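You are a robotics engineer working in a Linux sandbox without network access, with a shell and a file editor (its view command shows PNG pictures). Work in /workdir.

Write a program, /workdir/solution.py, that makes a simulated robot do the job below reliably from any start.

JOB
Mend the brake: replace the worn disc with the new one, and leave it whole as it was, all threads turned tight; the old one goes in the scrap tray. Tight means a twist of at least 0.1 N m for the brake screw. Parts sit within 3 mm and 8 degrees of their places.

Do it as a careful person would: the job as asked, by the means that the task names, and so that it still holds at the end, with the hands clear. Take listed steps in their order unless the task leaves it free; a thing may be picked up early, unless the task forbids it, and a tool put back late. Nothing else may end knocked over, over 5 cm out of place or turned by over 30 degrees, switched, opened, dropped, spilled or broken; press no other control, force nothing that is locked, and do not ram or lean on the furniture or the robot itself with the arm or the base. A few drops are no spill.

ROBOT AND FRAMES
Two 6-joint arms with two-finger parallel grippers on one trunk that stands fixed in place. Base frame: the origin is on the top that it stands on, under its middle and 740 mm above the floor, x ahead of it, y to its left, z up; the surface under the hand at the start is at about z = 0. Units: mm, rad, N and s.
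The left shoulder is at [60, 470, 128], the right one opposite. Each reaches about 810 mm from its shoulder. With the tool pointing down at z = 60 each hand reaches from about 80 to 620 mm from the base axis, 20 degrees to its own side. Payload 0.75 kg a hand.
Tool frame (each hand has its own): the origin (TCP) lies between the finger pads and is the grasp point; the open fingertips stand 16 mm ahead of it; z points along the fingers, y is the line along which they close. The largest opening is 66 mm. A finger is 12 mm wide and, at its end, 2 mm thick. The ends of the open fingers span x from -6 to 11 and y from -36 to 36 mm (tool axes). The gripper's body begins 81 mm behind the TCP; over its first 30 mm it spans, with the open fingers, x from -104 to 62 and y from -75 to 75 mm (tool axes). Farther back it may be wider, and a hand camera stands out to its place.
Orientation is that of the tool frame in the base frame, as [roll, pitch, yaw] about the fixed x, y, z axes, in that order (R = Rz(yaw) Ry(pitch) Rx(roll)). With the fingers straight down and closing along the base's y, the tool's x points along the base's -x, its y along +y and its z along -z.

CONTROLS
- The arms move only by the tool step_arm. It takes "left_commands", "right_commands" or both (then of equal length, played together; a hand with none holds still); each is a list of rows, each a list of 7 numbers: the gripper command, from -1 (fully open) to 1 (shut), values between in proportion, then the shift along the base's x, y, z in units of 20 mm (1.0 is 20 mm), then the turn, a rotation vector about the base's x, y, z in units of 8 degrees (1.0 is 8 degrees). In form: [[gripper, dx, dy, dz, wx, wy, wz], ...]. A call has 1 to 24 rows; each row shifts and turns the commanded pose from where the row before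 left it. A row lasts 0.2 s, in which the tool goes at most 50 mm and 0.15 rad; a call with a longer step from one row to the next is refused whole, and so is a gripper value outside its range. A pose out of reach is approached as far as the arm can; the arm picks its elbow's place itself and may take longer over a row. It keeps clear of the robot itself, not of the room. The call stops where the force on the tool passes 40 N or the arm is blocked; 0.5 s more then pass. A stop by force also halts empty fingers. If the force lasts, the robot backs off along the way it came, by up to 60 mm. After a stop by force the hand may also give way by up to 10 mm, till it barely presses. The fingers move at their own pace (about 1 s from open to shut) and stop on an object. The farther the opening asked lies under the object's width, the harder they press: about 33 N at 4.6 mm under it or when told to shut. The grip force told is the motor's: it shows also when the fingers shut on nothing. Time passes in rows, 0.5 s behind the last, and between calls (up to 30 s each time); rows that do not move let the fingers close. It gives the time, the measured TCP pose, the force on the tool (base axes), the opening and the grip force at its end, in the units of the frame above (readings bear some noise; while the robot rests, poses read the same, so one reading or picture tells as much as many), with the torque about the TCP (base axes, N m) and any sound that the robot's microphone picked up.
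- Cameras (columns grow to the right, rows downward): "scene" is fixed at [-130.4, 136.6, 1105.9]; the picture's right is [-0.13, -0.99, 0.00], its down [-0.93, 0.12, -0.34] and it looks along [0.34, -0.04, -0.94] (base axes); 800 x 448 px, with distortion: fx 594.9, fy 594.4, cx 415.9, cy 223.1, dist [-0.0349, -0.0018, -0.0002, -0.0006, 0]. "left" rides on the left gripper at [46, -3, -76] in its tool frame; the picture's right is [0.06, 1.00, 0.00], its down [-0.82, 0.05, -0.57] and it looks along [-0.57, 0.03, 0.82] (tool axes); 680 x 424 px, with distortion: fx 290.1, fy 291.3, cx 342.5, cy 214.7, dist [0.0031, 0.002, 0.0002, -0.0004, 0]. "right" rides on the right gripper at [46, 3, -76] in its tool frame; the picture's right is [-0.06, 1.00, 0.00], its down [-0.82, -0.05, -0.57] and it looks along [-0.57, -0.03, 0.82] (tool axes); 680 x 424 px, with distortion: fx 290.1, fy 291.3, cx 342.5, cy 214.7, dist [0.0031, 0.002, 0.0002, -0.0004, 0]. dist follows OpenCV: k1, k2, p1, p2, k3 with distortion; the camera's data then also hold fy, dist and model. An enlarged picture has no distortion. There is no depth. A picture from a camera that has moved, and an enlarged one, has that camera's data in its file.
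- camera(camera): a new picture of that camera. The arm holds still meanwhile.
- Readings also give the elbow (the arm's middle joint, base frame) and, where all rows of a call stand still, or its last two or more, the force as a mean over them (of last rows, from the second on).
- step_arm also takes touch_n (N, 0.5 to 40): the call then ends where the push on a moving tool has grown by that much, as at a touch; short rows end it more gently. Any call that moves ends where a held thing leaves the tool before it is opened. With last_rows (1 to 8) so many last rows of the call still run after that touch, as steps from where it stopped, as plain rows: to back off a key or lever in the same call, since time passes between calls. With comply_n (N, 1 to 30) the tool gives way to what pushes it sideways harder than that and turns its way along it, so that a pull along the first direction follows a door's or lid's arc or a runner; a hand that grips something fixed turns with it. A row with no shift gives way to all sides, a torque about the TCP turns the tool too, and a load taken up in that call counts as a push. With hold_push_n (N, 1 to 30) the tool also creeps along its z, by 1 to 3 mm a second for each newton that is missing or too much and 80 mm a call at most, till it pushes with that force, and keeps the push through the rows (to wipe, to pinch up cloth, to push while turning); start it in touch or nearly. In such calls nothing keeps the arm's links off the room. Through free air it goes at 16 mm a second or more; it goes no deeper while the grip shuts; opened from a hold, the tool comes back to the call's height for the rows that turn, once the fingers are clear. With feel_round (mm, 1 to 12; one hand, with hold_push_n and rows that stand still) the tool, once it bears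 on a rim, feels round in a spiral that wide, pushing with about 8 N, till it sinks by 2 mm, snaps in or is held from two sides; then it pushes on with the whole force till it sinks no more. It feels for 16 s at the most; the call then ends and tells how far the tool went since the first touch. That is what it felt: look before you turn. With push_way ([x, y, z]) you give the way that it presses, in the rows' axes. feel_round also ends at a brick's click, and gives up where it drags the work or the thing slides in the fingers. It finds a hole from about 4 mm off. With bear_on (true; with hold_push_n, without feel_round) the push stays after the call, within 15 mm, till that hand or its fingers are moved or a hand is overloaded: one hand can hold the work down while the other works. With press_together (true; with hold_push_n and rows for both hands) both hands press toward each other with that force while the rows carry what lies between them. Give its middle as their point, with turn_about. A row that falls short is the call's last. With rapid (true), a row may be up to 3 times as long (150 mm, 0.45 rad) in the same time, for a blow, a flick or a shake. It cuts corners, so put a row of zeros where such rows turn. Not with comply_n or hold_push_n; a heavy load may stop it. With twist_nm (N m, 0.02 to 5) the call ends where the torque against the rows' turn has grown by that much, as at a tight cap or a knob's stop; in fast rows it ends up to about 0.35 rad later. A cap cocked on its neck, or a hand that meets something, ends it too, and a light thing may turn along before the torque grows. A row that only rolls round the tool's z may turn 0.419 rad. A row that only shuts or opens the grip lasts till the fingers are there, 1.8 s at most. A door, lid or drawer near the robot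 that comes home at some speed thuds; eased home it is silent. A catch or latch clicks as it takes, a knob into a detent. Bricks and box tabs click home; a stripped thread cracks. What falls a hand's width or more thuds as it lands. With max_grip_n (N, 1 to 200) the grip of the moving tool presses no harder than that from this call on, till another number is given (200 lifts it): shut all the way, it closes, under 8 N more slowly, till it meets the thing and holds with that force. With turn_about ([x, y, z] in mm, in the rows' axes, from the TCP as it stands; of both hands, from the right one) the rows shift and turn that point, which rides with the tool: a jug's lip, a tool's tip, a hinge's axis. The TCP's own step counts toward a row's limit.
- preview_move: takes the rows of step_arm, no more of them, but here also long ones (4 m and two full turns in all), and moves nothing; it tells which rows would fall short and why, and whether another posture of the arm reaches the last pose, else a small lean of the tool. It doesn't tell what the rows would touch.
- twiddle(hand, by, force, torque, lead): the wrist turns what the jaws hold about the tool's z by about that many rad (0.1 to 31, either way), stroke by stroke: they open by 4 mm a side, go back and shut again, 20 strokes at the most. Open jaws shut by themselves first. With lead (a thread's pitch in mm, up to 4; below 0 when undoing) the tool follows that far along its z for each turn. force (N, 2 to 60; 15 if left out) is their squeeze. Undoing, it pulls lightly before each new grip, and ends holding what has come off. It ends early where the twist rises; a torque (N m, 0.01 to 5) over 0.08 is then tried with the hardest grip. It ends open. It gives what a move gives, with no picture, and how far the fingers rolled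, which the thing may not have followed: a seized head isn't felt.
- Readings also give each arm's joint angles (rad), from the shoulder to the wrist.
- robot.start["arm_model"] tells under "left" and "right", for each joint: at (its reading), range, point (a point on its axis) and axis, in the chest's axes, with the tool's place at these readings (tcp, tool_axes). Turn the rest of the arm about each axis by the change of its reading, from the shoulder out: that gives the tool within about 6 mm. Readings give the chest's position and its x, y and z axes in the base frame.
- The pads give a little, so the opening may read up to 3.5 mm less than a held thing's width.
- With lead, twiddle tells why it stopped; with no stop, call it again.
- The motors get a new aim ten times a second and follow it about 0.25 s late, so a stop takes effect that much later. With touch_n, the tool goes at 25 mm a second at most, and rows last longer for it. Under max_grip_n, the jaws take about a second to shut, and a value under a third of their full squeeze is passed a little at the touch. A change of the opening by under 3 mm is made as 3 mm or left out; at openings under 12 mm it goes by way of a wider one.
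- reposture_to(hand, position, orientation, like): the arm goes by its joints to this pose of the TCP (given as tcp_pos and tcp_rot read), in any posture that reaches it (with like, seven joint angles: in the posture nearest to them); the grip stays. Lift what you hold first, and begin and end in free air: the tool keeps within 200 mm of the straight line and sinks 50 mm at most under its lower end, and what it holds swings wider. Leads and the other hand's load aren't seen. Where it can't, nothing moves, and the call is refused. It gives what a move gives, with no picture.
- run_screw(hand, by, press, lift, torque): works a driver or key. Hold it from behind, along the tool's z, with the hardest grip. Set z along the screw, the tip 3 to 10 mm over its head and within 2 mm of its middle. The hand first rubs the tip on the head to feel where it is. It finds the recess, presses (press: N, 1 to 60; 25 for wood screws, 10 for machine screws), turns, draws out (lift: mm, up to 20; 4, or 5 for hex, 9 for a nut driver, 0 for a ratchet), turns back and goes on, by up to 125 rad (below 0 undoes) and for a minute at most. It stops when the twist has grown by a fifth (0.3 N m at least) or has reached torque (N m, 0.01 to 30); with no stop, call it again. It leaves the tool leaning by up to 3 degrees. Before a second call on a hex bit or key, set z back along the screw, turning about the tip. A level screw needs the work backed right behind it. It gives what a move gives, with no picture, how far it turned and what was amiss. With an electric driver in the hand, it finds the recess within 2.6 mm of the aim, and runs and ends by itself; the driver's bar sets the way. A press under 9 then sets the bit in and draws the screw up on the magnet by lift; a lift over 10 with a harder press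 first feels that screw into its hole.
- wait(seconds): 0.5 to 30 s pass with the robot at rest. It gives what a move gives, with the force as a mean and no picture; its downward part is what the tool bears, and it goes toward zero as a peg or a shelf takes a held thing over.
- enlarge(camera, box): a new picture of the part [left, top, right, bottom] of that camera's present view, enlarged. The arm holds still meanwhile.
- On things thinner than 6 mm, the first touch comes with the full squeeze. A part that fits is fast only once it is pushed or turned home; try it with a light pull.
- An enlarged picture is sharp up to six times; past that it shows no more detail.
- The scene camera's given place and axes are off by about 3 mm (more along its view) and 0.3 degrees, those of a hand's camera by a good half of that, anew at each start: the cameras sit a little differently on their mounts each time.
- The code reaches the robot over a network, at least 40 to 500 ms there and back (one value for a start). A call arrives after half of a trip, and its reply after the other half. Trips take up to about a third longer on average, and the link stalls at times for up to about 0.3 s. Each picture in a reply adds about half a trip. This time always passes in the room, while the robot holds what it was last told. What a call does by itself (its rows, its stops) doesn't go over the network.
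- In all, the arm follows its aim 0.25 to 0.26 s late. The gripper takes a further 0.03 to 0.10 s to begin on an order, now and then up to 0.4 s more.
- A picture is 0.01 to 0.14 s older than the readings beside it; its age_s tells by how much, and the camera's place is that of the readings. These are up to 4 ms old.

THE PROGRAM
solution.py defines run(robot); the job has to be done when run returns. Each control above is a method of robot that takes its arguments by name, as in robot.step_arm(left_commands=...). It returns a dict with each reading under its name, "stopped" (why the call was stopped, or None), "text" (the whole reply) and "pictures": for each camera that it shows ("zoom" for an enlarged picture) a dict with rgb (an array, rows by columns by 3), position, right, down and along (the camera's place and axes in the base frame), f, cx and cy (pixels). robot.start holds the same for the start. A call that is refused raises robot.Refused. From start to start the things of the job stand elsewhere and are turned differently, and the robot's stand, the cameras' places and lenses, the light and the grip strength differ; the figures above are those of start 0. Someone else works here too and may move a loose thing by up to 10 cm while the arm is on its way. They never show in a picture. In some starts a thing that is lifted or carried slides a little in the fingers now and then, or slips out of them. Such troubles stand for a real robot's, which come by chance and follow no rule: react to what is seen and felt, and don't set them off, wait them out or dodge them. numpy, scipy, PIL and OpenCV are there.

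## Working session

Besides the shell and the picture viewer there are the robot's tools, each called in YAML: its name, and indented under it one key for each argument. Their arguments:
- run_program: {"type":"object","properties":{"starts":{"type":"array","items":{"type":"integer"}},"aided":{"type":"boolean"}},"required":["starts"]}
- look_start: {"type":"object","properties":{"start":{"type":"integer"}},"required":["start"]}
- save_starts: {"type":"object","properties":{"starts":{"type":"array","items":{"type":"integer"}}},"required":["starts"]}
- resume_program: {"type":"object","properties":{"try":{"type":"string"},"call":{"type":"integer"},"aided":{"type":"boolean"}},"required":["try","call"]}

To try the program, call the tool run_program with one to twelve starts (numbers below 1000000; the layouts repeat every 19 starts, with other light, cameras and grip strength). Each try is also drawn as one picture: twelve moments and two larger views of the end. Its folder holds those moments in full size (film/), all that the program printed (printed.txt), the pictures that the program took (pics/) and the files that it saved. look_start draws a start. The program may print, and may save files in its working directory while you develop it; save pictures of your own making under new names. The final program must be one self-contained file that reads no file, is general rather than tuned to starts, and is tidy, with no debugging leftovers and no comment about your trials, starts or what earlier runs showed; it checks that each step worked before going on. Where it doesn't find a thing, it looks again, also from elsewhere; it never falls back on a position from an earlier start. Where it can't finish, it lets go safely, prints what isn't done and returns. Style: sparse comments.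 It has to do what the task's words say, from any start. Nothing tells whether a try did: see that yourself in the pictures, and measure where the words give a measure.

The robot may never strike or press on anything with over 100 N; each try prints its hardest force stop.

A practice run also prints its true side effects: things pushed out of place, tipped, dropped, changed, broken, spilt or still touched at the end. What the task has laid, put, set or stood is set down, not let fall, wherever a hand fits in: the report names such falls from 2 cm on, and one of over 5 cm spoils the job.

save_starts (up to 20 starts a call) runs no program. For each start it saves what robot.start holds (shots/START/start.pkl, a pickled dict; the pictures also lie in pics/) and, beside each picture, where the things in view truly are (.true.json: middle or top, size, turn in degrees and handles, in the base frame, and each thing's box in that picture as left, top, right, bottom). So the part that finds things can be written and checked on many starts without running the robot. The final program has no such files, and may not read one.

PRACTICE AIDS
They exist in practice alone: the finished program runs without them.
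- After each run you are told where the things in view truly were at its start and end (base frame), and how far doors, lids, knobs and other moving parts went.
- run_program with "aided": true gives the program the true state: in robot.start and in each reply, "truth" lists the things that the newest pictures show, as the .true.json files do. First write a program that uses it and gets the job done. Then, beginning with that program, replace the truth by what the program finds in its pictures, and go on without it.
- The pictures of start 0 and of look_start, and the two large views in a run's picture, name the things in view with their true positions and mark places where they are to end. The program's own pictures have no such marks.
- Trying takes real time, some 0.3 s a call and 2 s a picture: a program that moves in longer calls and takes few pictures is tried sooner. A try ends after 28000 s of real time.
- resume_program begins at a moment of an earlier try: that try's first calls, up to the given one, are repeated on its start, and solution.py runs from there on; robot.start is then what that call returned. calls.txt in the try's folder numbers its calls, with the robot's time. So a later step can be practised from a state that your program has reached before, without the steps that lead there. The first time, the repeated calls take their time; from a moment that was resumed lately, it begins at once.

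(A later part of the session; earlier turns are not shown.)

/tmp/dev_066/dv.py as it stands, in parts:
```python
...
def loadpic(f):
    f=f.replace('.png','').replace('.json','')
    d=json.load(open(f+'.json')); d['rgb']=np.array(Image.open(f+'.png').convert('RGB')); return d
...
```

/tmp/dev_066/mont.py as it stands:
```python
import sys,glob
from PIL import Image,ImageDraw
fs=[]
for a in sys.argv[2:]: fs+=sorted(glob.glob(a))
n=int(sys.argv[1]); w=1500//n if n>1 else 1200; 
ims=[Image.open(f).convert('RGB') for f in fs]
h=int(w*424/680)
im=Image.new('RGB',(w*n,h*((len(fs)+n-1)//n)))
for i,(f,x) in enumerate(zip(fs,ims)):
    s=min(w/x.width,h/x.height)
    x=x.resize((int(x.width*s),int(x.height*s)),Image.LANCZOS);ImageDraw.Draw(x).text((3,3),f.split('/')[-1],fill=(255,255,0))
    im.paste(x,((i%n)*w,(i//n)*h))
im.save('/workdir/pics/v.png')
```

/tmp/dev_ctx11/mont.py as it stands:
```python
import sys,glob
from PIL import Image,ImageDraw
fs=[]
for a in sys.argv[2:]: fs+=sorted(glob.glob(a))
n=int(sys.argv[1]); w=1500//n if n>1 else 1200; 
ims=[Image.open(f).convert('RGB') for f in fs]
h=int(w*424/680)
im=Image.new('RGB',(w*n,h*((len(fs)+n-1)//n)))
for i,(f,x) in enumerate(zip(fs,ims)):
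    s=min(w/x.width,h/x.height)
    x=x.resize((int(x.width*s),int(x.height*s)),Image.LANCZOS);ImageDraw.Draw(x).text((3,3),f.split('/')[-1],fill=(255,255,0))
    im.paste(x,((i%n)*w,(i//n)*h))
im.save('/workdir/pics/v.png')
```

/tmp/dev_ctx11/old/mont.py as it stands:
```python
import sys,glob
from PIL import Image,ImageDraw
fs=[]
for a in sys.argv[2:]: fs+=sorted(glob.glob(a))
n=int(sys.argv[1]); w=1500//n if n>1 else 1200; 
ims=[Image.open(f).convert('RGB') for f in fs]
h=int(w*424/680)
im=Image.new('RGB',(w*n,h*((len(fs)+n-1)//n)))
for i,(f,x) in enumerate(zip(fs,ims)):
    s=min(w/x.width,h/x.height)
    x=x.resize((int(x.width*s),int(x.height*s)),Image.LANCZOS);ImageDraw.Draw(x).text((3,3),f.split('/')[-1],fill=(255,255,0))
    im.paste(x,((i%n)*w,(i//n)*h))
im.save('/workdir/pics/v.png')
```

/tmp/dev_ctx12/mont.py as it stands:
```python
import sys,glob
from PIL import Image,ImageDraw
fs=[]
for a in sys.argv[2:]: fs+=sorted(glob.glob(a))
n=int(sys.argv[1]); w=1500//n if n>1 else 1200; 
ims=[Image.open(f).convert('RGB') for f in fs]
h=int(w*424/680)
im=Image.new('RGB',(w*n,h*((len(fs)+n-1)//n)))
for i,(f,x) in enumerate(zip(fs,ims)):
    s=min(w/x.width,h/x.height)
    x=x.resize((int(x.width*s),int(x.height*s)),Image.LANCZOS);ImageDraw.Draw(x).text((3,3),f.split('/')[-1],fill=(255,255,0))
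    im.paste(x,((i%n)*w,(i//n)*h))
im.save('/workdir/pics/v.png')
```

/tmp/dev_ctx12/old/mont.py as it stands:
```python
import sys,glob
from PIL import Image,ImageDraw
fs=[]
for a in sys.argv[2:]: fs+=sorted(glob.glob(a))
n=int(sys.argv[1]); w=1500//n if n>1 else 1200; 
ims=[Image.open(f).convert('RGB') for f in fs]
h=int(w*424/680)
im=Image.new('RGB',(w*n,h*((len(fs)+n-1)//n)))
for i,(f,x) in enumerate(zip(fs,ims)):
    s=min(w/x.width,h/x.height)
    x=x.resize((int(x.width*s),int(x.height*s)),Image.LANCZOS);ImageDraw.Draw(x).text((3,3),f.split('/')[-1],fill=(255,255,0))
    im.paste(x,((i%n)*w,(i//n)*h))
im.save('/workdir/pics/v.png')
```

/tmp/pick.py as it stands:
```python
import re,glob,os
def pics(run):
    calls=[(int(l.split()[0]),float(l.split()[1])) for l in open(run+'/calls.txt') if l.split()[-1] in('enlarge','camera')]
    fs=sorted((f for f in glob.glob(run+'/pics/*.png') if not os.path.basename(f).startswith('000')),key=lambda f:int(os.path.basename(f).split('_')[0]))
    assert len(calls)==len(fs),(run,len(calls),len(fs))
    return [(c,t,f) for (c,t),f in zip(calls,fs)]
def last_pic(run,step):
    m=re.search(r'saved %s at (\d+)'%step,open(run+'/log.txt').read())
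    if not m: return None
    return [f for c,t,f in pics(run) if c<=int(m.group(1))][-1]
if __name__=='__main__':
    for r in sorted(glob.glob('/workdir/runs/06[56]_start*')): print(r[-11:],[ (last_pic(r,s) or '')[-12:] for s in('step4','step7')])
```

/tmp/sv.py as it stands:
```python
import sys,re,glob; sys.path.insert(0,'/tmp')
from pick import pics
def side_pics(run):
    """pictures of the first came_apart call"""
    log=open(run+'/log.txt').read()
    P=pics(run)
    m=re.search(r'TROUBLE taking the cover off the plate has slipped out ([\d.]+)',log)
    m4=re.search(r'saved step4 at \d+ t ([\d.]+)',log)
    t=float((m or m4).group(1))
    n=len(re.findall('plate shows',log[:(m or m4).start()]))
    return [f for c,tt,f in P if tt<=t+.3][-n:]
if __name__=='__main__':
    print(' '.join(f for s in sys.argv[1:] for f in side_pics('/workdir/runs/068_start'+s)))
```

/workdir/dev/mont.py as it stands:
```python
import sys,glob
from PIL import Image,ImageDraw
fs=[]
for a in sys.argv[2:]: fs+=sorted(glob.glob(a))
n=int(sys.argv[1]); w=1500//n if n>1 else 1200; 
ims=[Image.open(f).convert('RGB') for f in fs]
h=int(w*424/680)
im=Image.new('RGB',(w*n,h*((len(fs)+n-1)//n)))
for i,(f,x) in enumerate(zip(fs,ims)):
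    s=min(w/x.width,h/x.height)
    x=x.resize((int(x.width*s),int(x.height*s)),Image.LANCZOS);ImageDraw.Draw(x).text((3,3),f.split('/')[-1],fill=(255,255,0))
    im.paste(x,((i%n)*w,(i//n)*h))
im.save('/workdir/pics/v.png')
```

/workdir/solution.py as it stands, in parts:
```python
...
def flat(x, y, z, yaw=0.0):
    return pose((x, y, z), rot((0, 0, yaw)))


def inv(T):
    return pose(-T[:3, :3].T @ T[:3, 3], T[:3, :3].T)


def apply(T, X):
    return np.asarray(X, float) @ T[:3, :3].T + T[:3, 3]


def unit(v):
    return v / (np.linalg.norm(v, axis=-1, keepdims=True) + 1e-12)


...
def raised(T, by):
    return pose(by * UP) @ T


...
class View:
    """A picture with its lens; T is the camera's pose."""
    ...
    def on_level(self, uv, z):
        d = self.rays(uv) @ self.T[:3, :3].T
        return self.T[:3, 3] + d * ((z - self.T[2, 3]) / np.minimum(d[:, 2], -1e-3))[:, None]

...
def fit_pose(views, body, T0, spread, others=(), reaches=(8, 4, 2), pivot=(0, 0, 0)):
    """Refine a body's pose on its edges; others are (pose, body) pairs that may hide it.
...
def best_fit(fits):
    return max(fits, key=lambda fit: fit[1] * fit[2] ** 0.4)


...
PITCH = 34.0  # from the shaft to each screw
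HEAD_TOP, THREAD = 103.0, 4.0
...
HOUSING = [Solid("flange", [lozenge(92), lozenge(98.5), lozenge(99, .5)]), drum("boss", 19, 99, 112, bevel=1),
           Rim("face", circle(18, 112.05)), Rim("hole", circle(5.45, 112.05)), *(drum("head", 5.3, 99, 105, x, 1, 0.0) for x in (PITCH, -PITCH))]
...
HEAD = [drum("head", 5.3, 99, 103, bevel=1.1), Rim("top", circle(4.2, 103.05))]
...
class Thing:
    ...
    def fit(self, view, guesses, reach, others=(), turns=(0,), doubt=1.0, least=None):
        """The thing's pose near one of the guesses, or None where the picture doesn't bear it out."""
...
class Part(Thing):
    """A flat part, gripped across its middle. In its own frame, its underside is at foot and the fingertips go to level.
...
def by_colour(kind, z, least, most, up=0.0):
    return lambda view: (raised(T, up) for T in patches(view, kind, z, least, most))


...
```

View /workdir/pics/v.png

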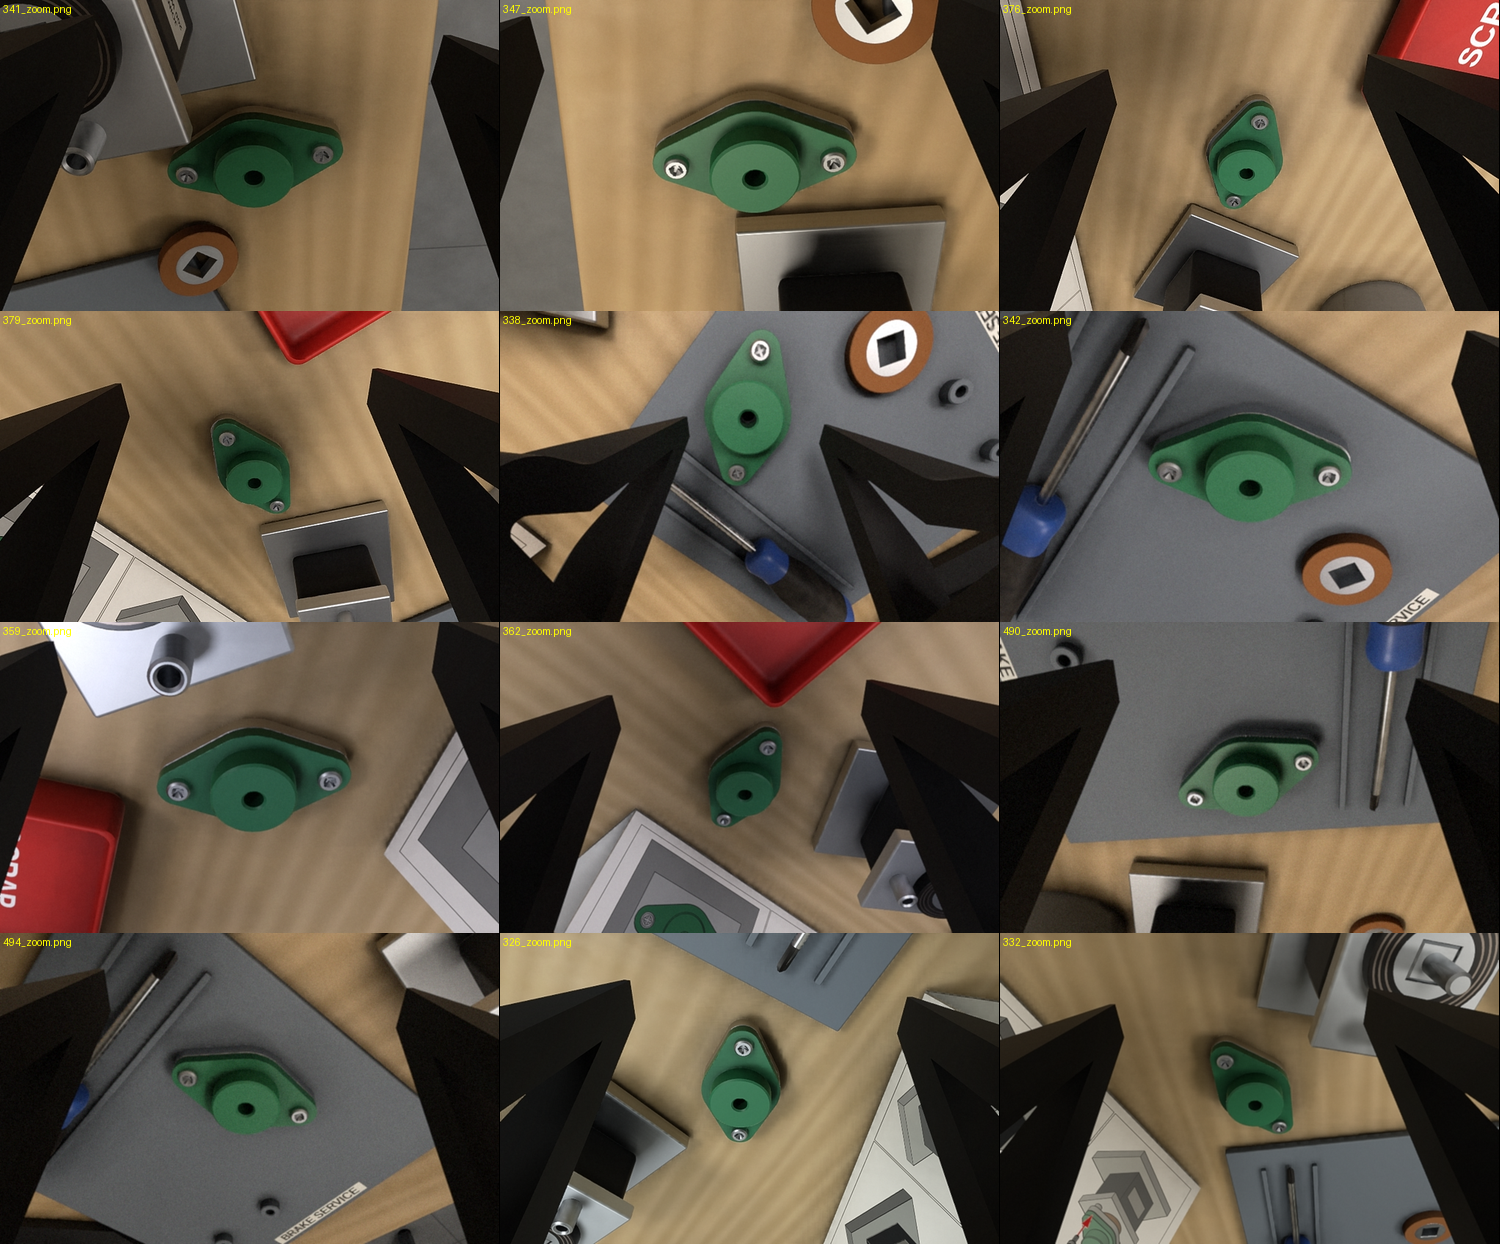

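```bash
cd /workdir; for d in runs/06[568]_start*; do grep -v "lower\|unsettled" $d/log.txt | grep -A1 "^   down" | grep -B1 "fit cover" | head -2 | tr '\n' ' ' | sed 's/  */ /g' | cut -c1-150 | sed "s#^#${d:5} #"; echo; done | grep -v "^$"
```

```text
065_start38  down [ 0.13 0.19 -0.49] [-1.7 5.1 8.5] fit cover 0.90 180 [185.33 70.5 5.57] [-0.56 -1.26 -2.91] [1.06 0.97 0.6 ] 
065_start42  down [ 0.32 0.43 -0.48] [-3.8 7. 12.1] fit cover 0.98 196 [228.35 93.69 3.22] [ 0.68 -1.82 -5.25] [ 0.64 0.25 -2.76] 
065_start43  down [4.21 5.01 3.8 ] [ -1.5 -12. 18.4] fit cover 0.90 174 [ 97.35 -162.67 1.36] [-0.54 0.08 -2.83] [3.06 1.67 1.15] 
065_start45  down [ 1.36 -1.74 -8.9 ] [-3.1 8.4 16.8] fit cover 0.89 186 [109.94 172.11 12.21] [-0.76 0.43 -4.68] [-1.14 -0.17 0.09] 
065_start46  down [ 1.81 0.66 -10.49] [-1.4 7.9 16. ] fit cover 0.96 190 [124.29 167.87 14.23] [-0.09 0.55 -4.26] [ 0.75 2.05 -1.29] 
065_start52  down [ 0.78 -3.54 -9.35] [ -4.4 -11.2 20.4] fit cover 0.96 184 [ 147.21 -155.31 15.38] [-0.16 -0.84 -1.96] [-1.79 0.26 0.84] 
065_start55  down [2.09 5.2 2.55] [-2.6 -9.3 17. ] fit cover 0.92 189 [ 114.1 -150.97 4.09] [ 0.1 0.06 -1.36] [ 2.72 0.46 -0.5 ] 
066_start57  down [ 5.85 -2.78 2.1 ] [-1.9 7.3 8.1] fit cover 0.85 170 [176.74 76.84 3.24] [ 0.42 0.19 -2.65] [-2.12 -2.17 -0.22] 
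066_start58  down [1.38 2.9 0.47] [-1.2 -5.2 6.3] fit cover 0.93 188 [ 148.11 -122.92 3.85] [-0.58 -0.11 -3.68] [-1.47 -0.44 -0.38] 
066_start59  down [2. 4.31 2.05] [ 0.3 -5.7 8.2] fit cover 0.89 183 [ 92.02 -127.61 3.59] [-0.02 0.51 -2.35] [ 2.04 2.01 -0.05] 
066_start61  down [-0.07 -6.11 -0.94] [-1.4 -0.9 10.4] fit cover 0.83 159 [226.59 246.24 3.86] [ 0.49 0.36 -5.07] [-0.26 -2.91 -1.02] 
066_start62  down [1.88 2.13 0.83] [-1.5 -4.1 13.3] fit cover 0.86 189 [ 204.45 -234.9 2.54] [ 0.25 1.08 -4.63] [ 2.47 -1.19 -0.7 ] 
066_start63  down [ 2.25 -1.08 -5.66] [-4.4 10.1 11.2] fit cover 0.83 163 [116.95 102.91 4.09] [-0.84 -0.1 -9.57] [ 0.59 -0.59 3.14] 
066_start64  down [ 2.38 -1.16 -7.37] [-2.5 6.7 9.3] fit cover 0.90 171 [111.66 181.29 12.01] [-0.04 0.19 -3.35] [-1.15 -0.18 -0.12] 
066_start67  down [ 8.18 -11.21 3.36] [-4.1 0.3 17.6] fit cover 1.00 178 [169.67 353.23 -4.48] [-0.44 -1.56 -9.09] [ 1.26 -7.23 -0.71] 
066_start71  down [ 1.54 -0.02 -8.42] [-2.3 -7.2 7.8] fit cover 0.97 190 [ 143.82 -177.91 13.2 ] [-0.71 0.05 -3.22] [0.57 0.36 1.83] 
066_start73  down [2.16 4.59 0.87] [-2.9 -7.6 10.1] fit cover 0.85 170 [ 160.8 -148.78 3.52] [-1.1 -0.33 -3.6 ] [0.9 2.18 0.25] 
066_start75  down [ -0.52 2.21 -12.76] [ 3.1 2.6 19.9] fit cover 0.93 182 [125.68 290.8 15.51] [-0.89 -0.97 -5.25] [-1.21 0.71 -2.17] 
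068_start79  down [-0.71 -0.09 -0.35] [-3.2 11.3 6.6] fit cover 0.92 219 [216.14 -1.9 3.29] [-0.61 2.05 -5.06] [ 0.35 0.71 -1.47] 
068_start80  down [ 0.02 -2.06 1.53] [-2.3 -2.7 5. ] fit cover 0.90 171 [ 189.38 -101.11 3.87] [-0.63 0.81 -2.6 ] [-0.5 -0.26 2. ] 
068_start81  down [ 0.92 0.99 -2.03] [-1.4 -5.5 6.5] fit cover 0.92 197 [ 169.25 -170.32 3.79] [-3.83 0.67 -6.24] [-0.19 0.01 1.07] 
068_start83  down [-1.41 0.58 -7.18] [-2.8 7.4 5.6] fit cover 0.88 179 [121.36 177.24 12.68] [-0.08 -0.25 -2.5 ] [ 0.31 -0.46 -1.08] 
068_start84  down [-0.91 4.7 -9.95] [-1.3 11.7 14.5] fit cover 0.92 186 [133.6 152.9 13.11] [ 0.71 -0.52 -4.84] [-1.36 1.05 0.31] 
068_start88  down [1.51 0.39 1.84] [-2.2 2.7 11.4] fit cover 0.87 191 [196.14 362.78 3.8 ] [-0.41 -0.81 -2.37] [-0.28 0.62 -1.98] 
068_start89  down [-0.86 -0.37 1.57] [-1.4 5.9 4.2] fit cover 0.96 188 [220.96 60.26 3.88] [ 0.08 -0.11 -2.55] [-0.66 0.05 -0.41] 
068_start90  down [-0.96 -4.28 -9.01] [-0.3 -7.1 10. ] fit cover 0.99 187 [ 149.03 -160.59 13.67] [ 0.03 -0.78 -3.34] [0.25 1.5 0.57] 
068_start91  down [-2.6 -5.08 -6.78] [-1.5 -4.4 13.7] fit cover 0.96 191 [ 118.91 -286.08 12.73] [ 0.37 0.94 -2.05] [-1.11 0.26 0.28] 
068_start93  down [0.3 0.72 2.07] [-4. -5.8 8.1] fit cover 0.93 186 [ 240. -185.13 3.82] [ 0.28 -0.47 -2.11] [-0.65 0.37 -0.01] 
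068_start94  down [ 0.02 3.6 -10.11] [1.2 2.7 6.6] fit cover 0.87 167 [139.01 189.67 15.2 ] [-0.95 -0.83 -2.91] [ 1.27 0.32 -1.46] 
```

```bash
cd /workdir; cat dev/v_core.py
```

```text
from contextlib import suppress
from copy import copy
from itertools import islice, product

import cv2
import numpy as np
from scipy.spatial import ConvexHull
from scipy.spatial.transform import Rotation

# ---------------------------------------------------------------- geometry

UP = np.array([0.0, 0.0, 1.0])


def pose(p=(0, 0, 0), R=None):
    T = np.eye(4)
    T[:3, 3] = p
    if R is not None:
        T[:3, :3] = R
    return T


def rot(v):
    return Rotation.from_rotvec(v).as_matrix()


def rotvec(R):
    return Rotation.from_matrix(R[:3, :3]).as_rotvec()


def flat(x, y, z, yaw=0.0):
    return pose((x, y, z), rot((0, 0, yaw)))


def inv(T):
    return pose(-T[:3, :3].T @ T[:3, 3], T[:3, :3].T)


def apply(T, X):
    return np.asarray(X, float) @ T[:3, :3].T + T[:3, 3]


def unit(v):
    return v / (np.linalg.norm(v, axis=-1, keepdims=True) + 1e-12)


def wrap(a, period=2 * np.pi):
    return (a + period / 2) % period - period / 2


def raised(T, by):
    return pose(by * UP) @ T


def backed(T, by):
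    return T @ pose(-by * UP)


def rolled(T, by):
    return T @ flat(0, 0, 0, by)


def spun(T, point, by):
    """T turned about the vertical through a point of its own."""
    at = pose(apply(T, point))
    return at @ flat(0, 0, 0, by) @ inv(at) @ T


def facing(T, way):
    """T turned about its own z till its x points along way as nearly as it can."""
    x, y, _ = way @ T[:3, :3]
    return rolled(T, np.arctan2(y, x))


def heading(T):
    return np.arctan2(T[1, 0], T[0, 0])


def lean(T):
    return np.degrees(np.arccos(min(1.0, abs(T[2, 2]))))


# ---------------------------------------------------------------- shapes


def circle(r, z, x=0.0, y=0.0, n=48):
    a = np.arange(n) * 2 * np.pi / n
    return np.c_[x + r * np.cos(a), y + r * np.sin(a), np.full(n, z)]


def oblong(a, b, z):
    return np.array([[a, b, z], [-a, b, z], [-a, -b, z], [a, -b, z]], float)


class Solid:
    """A convex piece: it gives an outline and hides what lies behind it."""

    def __init__(self, name, points, weight=1.0):
        hull = ConvexHull(np.vstack(points))
        self.name, self.weight = name, weight
        self.points = hull.points[hull.vertices]
        self.planes = np.unique(hull.equations.round(5), axis=0)

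    def outline(self, eye_T):
        P = apply(eye_T, self.points)
        if P[:, 2].min() < 3:
            return None
        flat_points = (P[:, :2] / P[:, 2:] * 1000).astype(np.float32)
        order = cv2.convexHull(flat_points, returnPoints=False).ravel()
        return self.points[np.r_[order, order[0]]]

    def hides(self, eye, X, grow):
        a = self.planes[:, :3] @ eye + self.planes[:, 3] - grow
        b = (X - eye) @ self.planes[:, :3].T
        t = -a / np.where(np.abs(b) < 1e-9, 1e-9, b)
        enter = np.where(b < 0, t, 0).max(1)
        leave = np.where(b >= 0, t, 9).min(1)
        return (enter < leave) & (enter < 1 - (2 * max(grow, 0) + 0.3) / np.linalg.norm(X - eye, axis=1))


class Rim:
    """An edge drawn on a body, closed unless told otherwise."""

    def __init__(self, name, points, weight=1.0, closed=True):
        self.name, self.weight = name, weight
        self.points = np.vstack([points, points[:1]]) if closed else np.array(points, float)

    def outline(self, eye_T):
        return self.points if apply(eye_T, self.points)[:, 2].min() > 3 else None


def drum(name, r, z0, z1, x=0.0, bevel=0.0, weight=1.0, n=48):
    return Solid(name, [circle(r - c, z, x, n=n) for c, z in
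                        ((0, z0), (0, z1 - bevel), (bevel, z1))], weight)


def slab(name, a, b, z0, z1, bevel=0.0, weight=1.0):
    return Solid(name, [oblong(a - c, b - c, z) for c, z in
                        ((bevel, z0), (0, z0 + bevel), (0, z1 - bevel), (bevel, z1))], weight)


def rounded(a, b, r, z):
    return np.vstack([circle(r, z, *corner[:2], n=16)[(4 * k + np.arange(5)) % 16]
                      for k, corner in enumerate(oblong(a - r, b - r, z))])


def lozenge(z, less=0.0):
    return np.vstack([circle(25 - less, z, n=64), circle(10 - less, z, 34), circle(10 - less, z, -34)])


# ---------------------------------------------------------------- pictures


class View:
    """A picture with its lens; T is the camera's pose."""

    def __init__(self, pic):
        self.rgb = np.ascontiguousarray(pic["rgb"][..., :3]).astype(np.uint8)
        self.h, self.w = self.rgb.shape[:2]
        self.f = np.array([pic["f"], pic.get("fy", pic["f"])], float)
        self.c = np.array([pic["cx"], pic["cy"]], float)
        self.dist = np.array(pic.get("dist", np.zeros(5)), float)
        axes = np.c_[pic["right"], pic["down"], pic["along"]]
        self.T = pose(pic["position"], Rotation.from_matrix(axes).as_matrix())
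        self.tone = cv2.GaussianBlur(np.sqrt(self.rgb.astype(np.float32) * 255 + 800), (0, 0), 0.7)
        self.blind = np.zeros((self.h, self.w), np.uint8)

    def project(self, P):
        P = np.atleast_2d(P)
        x, y = (P[:, :2] / np.maximum(P[:, 2:], 1e-3)).T
        k1, k2, p1, p2, k3 = self.dist
        r = np.minimum(x * x + y * y, 3.0)
        s = 1 + r * (k1 + r * (k2 + r * k3))
        return np.c_[x * s + 2 * p1 * x * y + p2 * (r + 2 * x * x),
                     y * s + p1 * (r + 2 * y * y) + 2 * p2 * x * y] * self.f + self.c

    def rays(self, uv):
        uv = np.atleast_2d(uv).astype(float)
        P = np.c_[(uv - self.c) / self.f, np.ones(len(uv))]
        for _ in range(5):
            P[:, :2] += (uv - self.project(P)) / self.f
        return P

    def pixels(self, X):
        return self.project(apply(inv(self.T), X))

    def on_level(self, uv, z):
        d = self.rays(uv) @ self.T[:3, :3].T
        return self.T[:3, 3] + d * ((z - self.T[2, 3]) / np.minimum(d[:, 2], -1e-3))[:, None]

    def inside(self, uv, margin=0):
        ok = np.all((uv >= margin) & (uv <= np.array([self.w, self.h]) - 1 - margin), axis=1)
        at = uv[ok].round().astype(int)
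        ok[ok] = self.blind[at[:, 1], at[:, 0]] == 0
        return ok

    def sample(self, image, uv):
        maps = uv.astype(np.float32).reshape(len(uv), -1, 2)
        out = cv2.remap(image, maps, None, cv2.INTER_LINEAR, borderMode=cv2.BORDER_REPLICATE)
        return out.reshape(uv.shape[:-1] + image.shape[2:])

    def from_above(self, point, half):
        """The level of a point as if seen from far above it, a pixel to the millimetre."""
        lens = dict(rgb=np.zeros((2 * half, 2 * half, 3)), f=5000, cx=half, cy=half,
                    position=point + 5000 * UP, right=(1, 0, 0), down=(0, -1, 0), along=-UP)
        top, (v, u) = View(lens), np.mgrid[-half:half, -half:half]
        uv = self.pixels(np.c_[u.ravel(), -v.ravel(), 0 * u.ravel()] + point)
        top.tone = self.sample(self.tone, uv.reshape(*u.shape, 2))
        top.blind = cv2.dilate((~self.inside(uv)).reshape(u.shape).astype(np.uint8), np.ones((5, 5)))
        return top

    def without(self, things):
        """The same picture, blind where some bodies are."""
        view = copy(self)
        for T, body in things:
            px = self.f[0] / np.linalg.norm(apply(T, body[0].points.mean(0)) - self.T[:3, 3])
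            view.blind = view.blind | cv2.dilate(silhouette(self, T, body), np.ones((int(6 * px) + 1,) * 2))
        return view


def edge_points(view, T, body, others=(), gap=6.0):
    """Visible points on the edges of a body at pose T in the camera's frame."""
    X, D, owner = [], [], []
    for i, piece in enumerate(body):
        loop = piece.outline(T) if piece.weight else None
        if loop is None:
            continue
        P = apply(T, loop)
        step = np.linalg.norm(np.diff(P[:, :2] / P[:, 2:], axis=0), axis=1) * view.f[0]
        run = np.r_[0, np.cumsum(step)]
        n = int(np.clip(run[-1] / gap, 12, 260))
        at = (np.arange(n) + 0.5) * run[-1] / n
        k = np.searchsorted(run, at) - 1
        d = loop[k + 1] - loop[k]
        X.append(loop[k] + d * ((at - run[k]) / step[k])[:, None])
        D.append(unit(d))
        owner.append(np.full(n, i))
    if not X:
        return np.zeros((0, 3)), np.zeros((0, 2)), np.zeros((0, 2)), np.zeros(0, int)
    X, D, owner = np.vstack(X), np.vstack(D), np.concatenate(owner)
    uv = view.project(apply(T, X))
    keep = view.inside(uv, 4)
    for To, pieces, grow in [(T, body, -0.15)] + [(To, b, 0.6) for To, b in others]:
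        eye, Xo = inv(To)[:3, 3], apply(inv(To) @ T, X)
        for i, piece in enumerate(pieces):
            if isinstance(piece, Solid) and keep.any():
                test = keep & ((owner != i) | (pieces is not body))
                keep[test] = ~piece.hides(eye, Xo[test], grow)
    X, D, owner, uv = X[keep], D[keep], owner[keep], uv[keep]
    t = unit(view.project(apply(T, X + 0.05 * D)) - uv)
    return X, uv, np.c_[t[:, 1], -t[:, 0]], owner


def edge_peaks(view, uv, normal, reach, keep=5):
    """The clearest edges within reach along each normal: their offsets and how clear they are."""
    s = np.arange(-2 * reach - 2, 2 * reach + 3) * 0.5
    along = np.c_[-normal[:, 1], normal[:, 0]]
    line = uv[:, None] + s[None, :, None] * normal[:, None]
    tone = sum(view.sample(view.tone, line + k * along[:, None]) for k in (-1.5, 0, 1.5)) / 3
    change = tone[:, 2:] - tone[:, :-2]
    grey = change.mean(2, keepdims=True)
    g = np.sqrt((grey ** 2).sum(2) + 3 * ((change - grey) ** 2).sum(2))
    a, b, c = g[:, :-2], g[:, 1:-1], g[:, 2:]
    offset = s[2:-2] + 0.25 * (a - c) / np.minimum(a - 2 * b + c, -1e-6)
    clear = ((b >= a) & (b > c) & (b > 1.8)) * b / (b + 6)
    order = np.argsort(-clear, axis=1)[:, :keep]
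    return np.take_along_axis(offset, order, 1), np.take_along_axis(clear, order, 1)


def consensus(J, offset, clear, width, hold, back, reach, draws):
    """The small motion that lays the most points on edges. Random picks of edges give the starts."""
    rng, rows = np.random.default_rng(0), np.arange(len(J))
    places = np.arange(-4 * reach - 8, 4 * reach + 9) / 4
    closeness = clear[:, None] / (1 + ((places[:, None] - offset[:, None]) / width[:, None, None]) ** 2) ** 2
    merit, nearest = closeness.max(2), np.take_along_axis(offset, closeness.argmax(2), 1)

    def solve(J, w, r):
        weighted = np.swapaxes(J * w[..., None], -1, -2)
        return np.linalg.solve(weighted @ J + np.diag(hold), weighted @ r[..., None] + (hold * back)[:, None])[..., 0]

    def best(D, keep):
        at = np.clip((D @ J.T - places[0]) * 4 + 0.5, 0, len(places) - 1).astype(int)
        order = np.argsort(0.5 * ((D - back) ** 2 @ hold) - merit[rows, at].sum(1))[:keep]
        return D[order], at[order]

    point, peak = np.unravel_index(rng.choice(clear.size, (draws, 8), p=(clear / clear.sum()).ravel()), clear.shape)
    D = np.vstack([np.zeros(6), solve(J[point], 1 / width[point] ** 2, offset[point, peak])])
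    for keep in (80, 40, 20, 10, 5, 2):
        D, at = best(D, keep)
        D = solve(J, merit[rows, at] / width ** 2, nearest[rows, at])
    D, at = best(D, 1)
    matched = (np.abs(J @ D[0] - nearest[rows, at[0]]) < width) & (merit[rows, at[0]] > 0)
    return D[0], matched


def fit_pose(views, body, T0, spread, others=(), reaches=(8, 4, 2), pivot=(0, 0, 0)):
    """Refine a body's pose on its edges; others are (pose, body) pairs that may hide it.

    spread: how far (mm, degrees; the body's axes) the pose may lie from T0.
    Gives the pose, the share of edge points that match, and their count.
    """
    T, pivot = T0.copy(), np.array(pivot, float)
    hold = 1 / np.r_[spread[:3], np.radians(spread[3:])] ** 2
    for reach in reaches:
        rows = []
        for view in views:
            into = inv(view.T)
            Tc = into @ T
            X, uv, normal, _ = edge_points(view, Tc, body, [(into @ To, b) for To, b in others])
            if len(X):
                P = apply(Tc, X)
                nf = normal * view.f / P[:, 2:]
                g = np.c_[nf, -(nf * P[:, :2]).sum(1) / P[:, 2]] @ Tc[:3, :3]
                rows.append((np.c_[g, np.cross(X - pivot, g)], *edge_peaks(view, uv, normal, reach),
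                             np.maximum(1.0, 0.3 * view.f[0] / P[:, 2])))
        if not any(row[2].any() for row in rows):
            return T, 0.0, 0
        E = inv(T) @ T0
        d, matched = consensus(*map(np.concatenate, zip(*rows)), hold, np.r_[apply(E, pivot) - pivot, rotvec(E)], reach, 150 * (reach - 2))
        R = rot(d[3:])
        T = T @ pose(d[:3] + pivot - R @ pivot, R)
    return T, matched.mean(), int(matched.sum())


def edge_maps(view, shrink, border):
    """For eight directions, how clearly an edge runs across each place."""
    tone = cv2.resize(view.tone, None, fx=1 / shrink, fy=1 / shrink, interpolation=cv2.INTER_AREA)
    blind = cv2.resize(view.blind, tone.shape[1::-1], interpolation=cv2.INTER_NEAREST) > 0
    gx, gy = cv2.Sobel(tone, cv2.CV_32F, 1, 0) / 8, cv2.Sobel(tone, cv2.CV_32F, 0, 1) / 8
    xx, xy, yy = (gx * gx).sum(2), (gx * gy).sum(2), (gy * gy).sum(2)
    maps = []
    for a in np.arange(8) * np.pi / 8:
        power = xx * np.cos(a) ** 2 + xy * np.sin(2 * a) + yy * np.sin(a) ** 2
        clear = (power / (xx + yy + 1e-3)) ** 3 * power / (power + 40)
        clear[blind] = 0.15
        maps.append(np.pad(cv2.GaussianBlur(clear.astype(np.float32), (0, 0), 0.7), border, constant_values=0.15))
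    return maps


def search_pose(view, body, guesses, others, reach, pivot, depths, peaks=2):
    """Poses of a body within reach (mm) of one of the guesses, the likeliest first."""
    into = inv(view.T)
    centre = apply(into @ guesses[0], pivot)
    scale = view.f[0] / max(centre[2], 20)
    shrink = max(1.0, scale / 1.1)
    n = int(reach * scale / shrink + 2)
    maps, found = edge_maps(view, shrink, n + 1), []
    rest = [(into @ To, b) for To, b in others]
    for guess in guesses:
        for depth in np.arange(-depths, depths + 1) * 9:
            T = pose(unit(centre) * depth) @ into @ guess
            _, uv, normal, owner = edge_points(view, T, body, rest, 2.5 * shrink)
            weights = np.array([piece.weight for piece in body])[owner]
            bins = (np.arctan2(normal[:, 1], normal[:, 0]) * 8 / np.pi).round().astype(int) % 8
            score = np.zeros((2 * n + 1, 2 * n + 1), np.float32)
            for (u, v), k, w in zip(((uv + 0.5) / shrink).astype(int) + 1, bins, weights):
                score += w * maps[k][v:v + 2 * n + 1, u:u + 2 * n + 1]
            for _ in range(peaks):
                _, best, _, at = cv2.minMaxLoc(score)
                shift = np.r_[(np.array(at) - n) * shrink / view.f * apply(T, pivot)[2], 0]
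                found.append((best / (weights.sum() + 10), view.T @ pose(shift) @ T))
                cv2.circle(score, at, max(4, n // 12), 0, -1)
    return [T for _, T in sorted(found, key=lambda f: -f[0])]


def locate(view, body, guesses, spread, others=(), reach=0, pivot=(0, 0, 0)):
    """Search for a body near the guesses and fit it."""
    px = view.f[0] / max(apply(inv(view.T) @ guesses[0], pivot)[2], 20)
    steps = [int(np.clip(4 * px, 7, 24)), int(np.clip(2 * px, 4, 10)), 4, 2]
    starts = guesses[:1] + search_pose(view, body, guesses, others, reach, pivot, reach // 14)[:4] if reach else guesses
    return best_fit(fit_pose([view], body, T, spread, others, steps, pivot) for T in starts)


def best_fit(fits):
    return max(fits, key=lambda fit: fit[1] * fit[2] ** 0.4)


def silhouette(view, T, body):
    T, mask = inv(view.T) @ T, np.zeros((view.h, view.w), np.uint8)
    for piece in body:
        loop = piece.outline(T) if isinstance(piece, Solid) else None
        if loop is not None:
            uv = np.clip(view.project(apply(T, loop)), -4000, 4000)
            cv2.fillConvexPoly(mask, (uv * 16).round().astype(np.int32), 1, shift=4)
    return mask


def colour_mask(view, kind):
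    r, g, b = cv2.GaussianBlur(view.rgb, (0, 0), 0.7).astype(np.float32).transpose(2, 0, 1) + 4
    mask = {"green": lambda: (g > 1.35 * r) & (g > 1.12 * b) & (g > 20),
            "red": lambda: (r > 2.1 * g) & (r > 2.1 * b) & (r > 35),
            "blue": lambda: (b > 1.3 * g) & (b > 1.7 * r) & (b > 35),
            "orange": lambda: (r > 1.31 * g) & (r < 2.1 * g) & (g > 1.12 * b) & (r > 35),
            "dark": lambda: np.maximum(r, b) < 0.55 * np.median(g)}[kind]()
    return (mask & (view.blind == 0)).astype(np.uint8)


def patches(view, kind, z, least, most):
    """Middles and long axes of the patches of a colour whose area at height z lies between two sizes."""
    mask = cv2.morphologyEx(colour_mask(view, kind), cv2.MORPH_CLOSE, np.ones((3, 3)))
    count, labels, stats, _ = cv2.connectedComponentsWithStats(mask)
    for k in range(1, count):
        if stats[k, 4] < 6:
            continue
        rows, columns = np.nonzero(labels == k)
        X = view.on_level(np.c_[columns, rows], z)
        depth = apply(inv(view.T), X)[:, 2]
        area = depth ** 3 / view.f.prod() / (view.T[2, 3] - z)
        if least < area.sum() < most:
            spread = np.cov(X[:, :2].T, aweights=area)
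            yield flat(*np.average(X[:, :2], 0, area), 0, 0.5 * np.arctan2(2 * spread[0, 1], spread[0, 0] - spread[1, 1]))


class Camera:
    def __init__(self, robot, side):
        self.robot, self.side = robot, side
        self.lens = View(robot.start["pictures"][side])

    @property
    def eye(self):
        return self.lens.T

    def picture(self, around=None, margin=1.15):
        """A new picture, enlarged on some points if they are given."""
        if around is None:
            view = View(self.robot.camera(camera=self.side)["pictures"][self.side])
        else:
            size = np.array([self.lens.w, self.lens.h])
            uv = np.clip(self.lens.project(apply(inv(self.eye), around)), 0, size)
            box = size * np.clip((np.ptp(uv, axis=0) / size).max() * margin, 1 / 6, 1.0)
            corner = np.clip((uv.max(0) + uv.min(0) - box) / 2, 0, size - box)
            reply = self.robot.enlarge(camera=self.side, box=[int(x) for x in np.r_[corner, corner + box]])
            view = View(reply["pictures"]["zoom"])
        view.T = self.eye
        return view
```

```bash
cd /workdir; cat > /tmp/hr.py <<'E'
import sys,glob,os; sys.path[:0]=['/workdir','/workdir/dev','/tmp']; sys.dont_write_bytecode=True; os.chdir('/tmp')
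import solution as S; from solution import *; from dv import loadpic
from sv import side_pics
S.log=lambda *a:None
H=Part("housing",HOUSING,92,102.5,38,5,2.8,[(0,0)],[0],[0],range(0,180,7),by_colour("green",25,900,7000,-92))
files=[f for s in '79 80 81 83 84 88 89 90 91 93 94'.split() for f in side_pics('/workdir/runs/068_start'+s)]+['/workdir/runs/067_start67/pics/%d_zoom.png'%k for k in(349,355,524)]
for f in files:
    v=View(loadpic(f)); c=v.on_level([v.w/2,v.h/2],15)[0]
    gs=sorted(H.guesses(v),key=lambda T:np.linalg.norm(T[:2,3]-c[:2]))
    if not gs: print(f[-28:],'none'); continue
    T=H.fit(v,[raised(gs[0],8)],25,turns=H.turns)
    if T is None: print(f[-28:],'nofit'); continue
    T,s,n=fit_pose([v],HOUSING[:4],T,(2,2,2,2,2,2),(),(4,2,2),(0,0,100))
    out=[]
    for e in(1,-1):
        P,sh,cnt=best_fit(fit_pose([v],HEAD,T@flat(e*PITCH,0,z),(0.2,0.2,2,0.3,0.3,0.1),[(T,HOUSING[:2])],(6,3,2),(0,0,HEAD_TOP)) for z in np.arange(0,4.6,.75))
        out+=['%.1f (%.2f)'%((inv(T)@P)[2,3],sh)]
    print(f[-28:],'share %.2f'%s,'elev %.0f'%np.degrees(np.arcsin(unit(apply(inv(T),v.T[:3,3])-(0,0,100))[2])),out)
E
python /tmp/hr.py
```

```text
68_start79/pics/341_zoom.png share 0.91 elev 52 ['-0.8 (0.90)', '-0.1 (0.74)']
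68_start79/pics/347_zoom.png share 0.91 elev 53 ['-0.3 (0.90)', '0.5 (0.79)']
68_start80/pics/449_zoom.png share 0.86 elev 52 ['2.2 (0.88)', '-0.5 (0.67)']
68_start81/pics/376_zoom.png share 0.87 elev 53 ['-0.7 (0.79)', '2.3 (0.96)']
68_start81/pics/379_zoom.png share 0.88 elev 53 ['-0.3 (0.74)', '-0.1 (0.67)']
68_start83/pics/338_zoom.png share 0.87 elev 83 ['1.5 (0.46)', '-0.0 (0.36)']
68_start83/pics/342_zoom.png share 0.94 elev 53 ['0.5 (0.62)', '-1.2 (0.86)']
68_start84/pics/394_zoom.png share 0.91 elev 86 ['-0.1 (0.54)', '1.0 (0.81)']
68_start88/pics/366_zoom.png share 0.88 elev 53 ['-0.3 (0.93)', '-0.3 (0.82)']
68_start89/pics/326_zoom.png share 0.78 elev 53 ['0.0 (0.95)', '-1.0 (0.74)']
68_start89/pics/332_zoom.png share 0.75 elev 51 ['-0.3 (0.79)', '1.6 (0.62)']
68_start90/pics/373_zoom.png share 0.99 elev 53 ['-0.5 (0.91)', '-0.7 (1.00)']
68_start91/pics/395_zoom.png share 0.97 elev 54 ['0.2 (0.85)', '-0.8 (0.70)']
68_start93/pics/359_zoom.png share 0.90 elev 53 ['0.4 (0.71)', '-0.7 (0.71)']
68_start93/pics/362_zoom.png share 0.83 elev 52 ['2.1 (0.67)', '0.1 (0.46)']
68_start94/pics/490_zoom.png share 0.89 elev 54 ['-0.6 (0.79)', '-2.1 (0.53)']
68_start94/pics/494_zoom.png share 0.86 elev 53 ['-0.4 (0.48)', '-0.2 (0.62)']
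67_start67/pics/349_zoom.png share 0.90 elev 53 ['3.5 (0.92)', '4.5 (0.88)']
67_start67/pics/355_zoom.png share 0.93 elev 56 ['3.4 (0.88)', '3.6 (0.75)']
67_start67/pics/524_zoom.png share 0.95 elev 88 ['2.4 (0.80)', '-1.8 (0.69)']
```

```bash
cd /workdir; head -30 runs/068_start80/log.txt | cut -c1-150; ls runs/068_start80/pics | grep png | sort -n | head -24 | tr '\n' ' '; cd runs/068_start80/pics; python ../../../dev/mont.py 3 $(ls | grep png | sort -n | sed -n '4,18p')
```

```text
  fit motor 0.34 172 [342.06  60.35  84.11] [15.79 -0.39 -5.89] [ -0.45  -1.11 112.97]
  fit motor 0.75 300 [132.87  34.92  67.39] [ -8.39 -35.92 -22.61] [-1.85 -1.75  4.03]
  fit motor 0.46 244 [140.12  33.1   96.64] [  0.45 -29.55   6.64] [ 0.14 -0.69 -1.1 ]
  fit motor 0.81 396 [136.7   22.07  84.39] [ -2.97 -40.58  -5.61] [-3.3  -1.96 -0.98]
  fit motor 0.37 173 [134.19  39.77  80.85] [ -5.48 -22.88  -9.15] [-0.86  2.69  0.13]
  fit motor 0.39 185 [133.94  36.12  81.03] [ -5.74 -26.53  -8.97] [-0.79  2.88  0.05]
  fit motor 0.33 292 [134.83  42.66  80.99] [ -4.84 -19.99  -9.01] [-0.61  1.8   0.35]
  fit motor 0.43 365 [132.58  23.51  84.08] [ -7.1  -39.14  -5.92] [-0.61  0.94  0.25]
  fit motor 0.38 184 [130.92  36.94  77.15] [ -8.75 -25.71 -12.85] [-2.65 -1.7  -1.41]
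  fit motor 0.87 409 [130.87   9.84  84.83] [ -8.8  -52.81  -5.17] [-0.79  2.54  0.11]
  fit motor 0.33 166 [339.53  61.31  84.9 ] [13.28  0.59 -5.1 ] [  0.42  -0.49 113.74]
  fit motor 0.52 206 [337.74 -84.    82.51] [13.83 -5.98 -7.49] [   6.07   -4.69 -175.6 ]
  fit motor 0.80 239 [140.71  64.3   90.72] [-1.1  14.07  0.72] [  0.05  -0.04 132.03]
  fit driver 0.86 128 [107.15 278.21  24.34] [15.39 -6.27  0.34] [0.11 3.43 8.04]
  fit new disc 0.75 80 [  21.97 -241.23   13.67] [-0.35  0.37  3.67] [-9.38 20.57 -2.1 ]
  fit tray 0.70 413 [  10.41 -240.3    26.22] [ 2.12 -4.63  1.22] [ -0.08  -0.24 140.89]
saved step1 at 65 t 131.4
  driver 0.74 62 7 [-98.83  11.63 135.75  15.19  14.53 125.71] roll 2 w 66.0 139.7
pick left [ 0. 17.] 33.538141476386315 9.238883715717844 10.0
  driver 0.76 60 7 [-102.11   13.75  155.84   12.18   16.32  149.43] roll 2 w 66.0 139.7
TROUBLE undoing the screws stopped in row 6 (left hand): the force on the tool passed its limit at 54 N (the readings are from after the stop); the co
Traceback (most recent call last):
  File "solution.py", line 2045, in work
    step()
    ~~~~^^
  File "solution.py", line 1965, in loosen
    self.undo(screw)
    ~~~~~~~~~^^^^^^^
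  File "solution.py", line 1538, in undo
    self.whirl(screw, ROLL, GAIN, OUT)
000_left.png 000_right.png 000_scene.png 003_scene.png 004_zoom.png 009_left.png 018_right.png 026_left.png 027_zoom.png 031_zoom.png 038_zoom.png 042_zoom.png 047_zoom.png 052_scene.png 053_zoom.png 058_left.png 067_right.png 068_zoom.png 072_right.png 073_zoom.png 078_scene.png 079_zoom.png 080_zoom.png 081_zoom.png 
```

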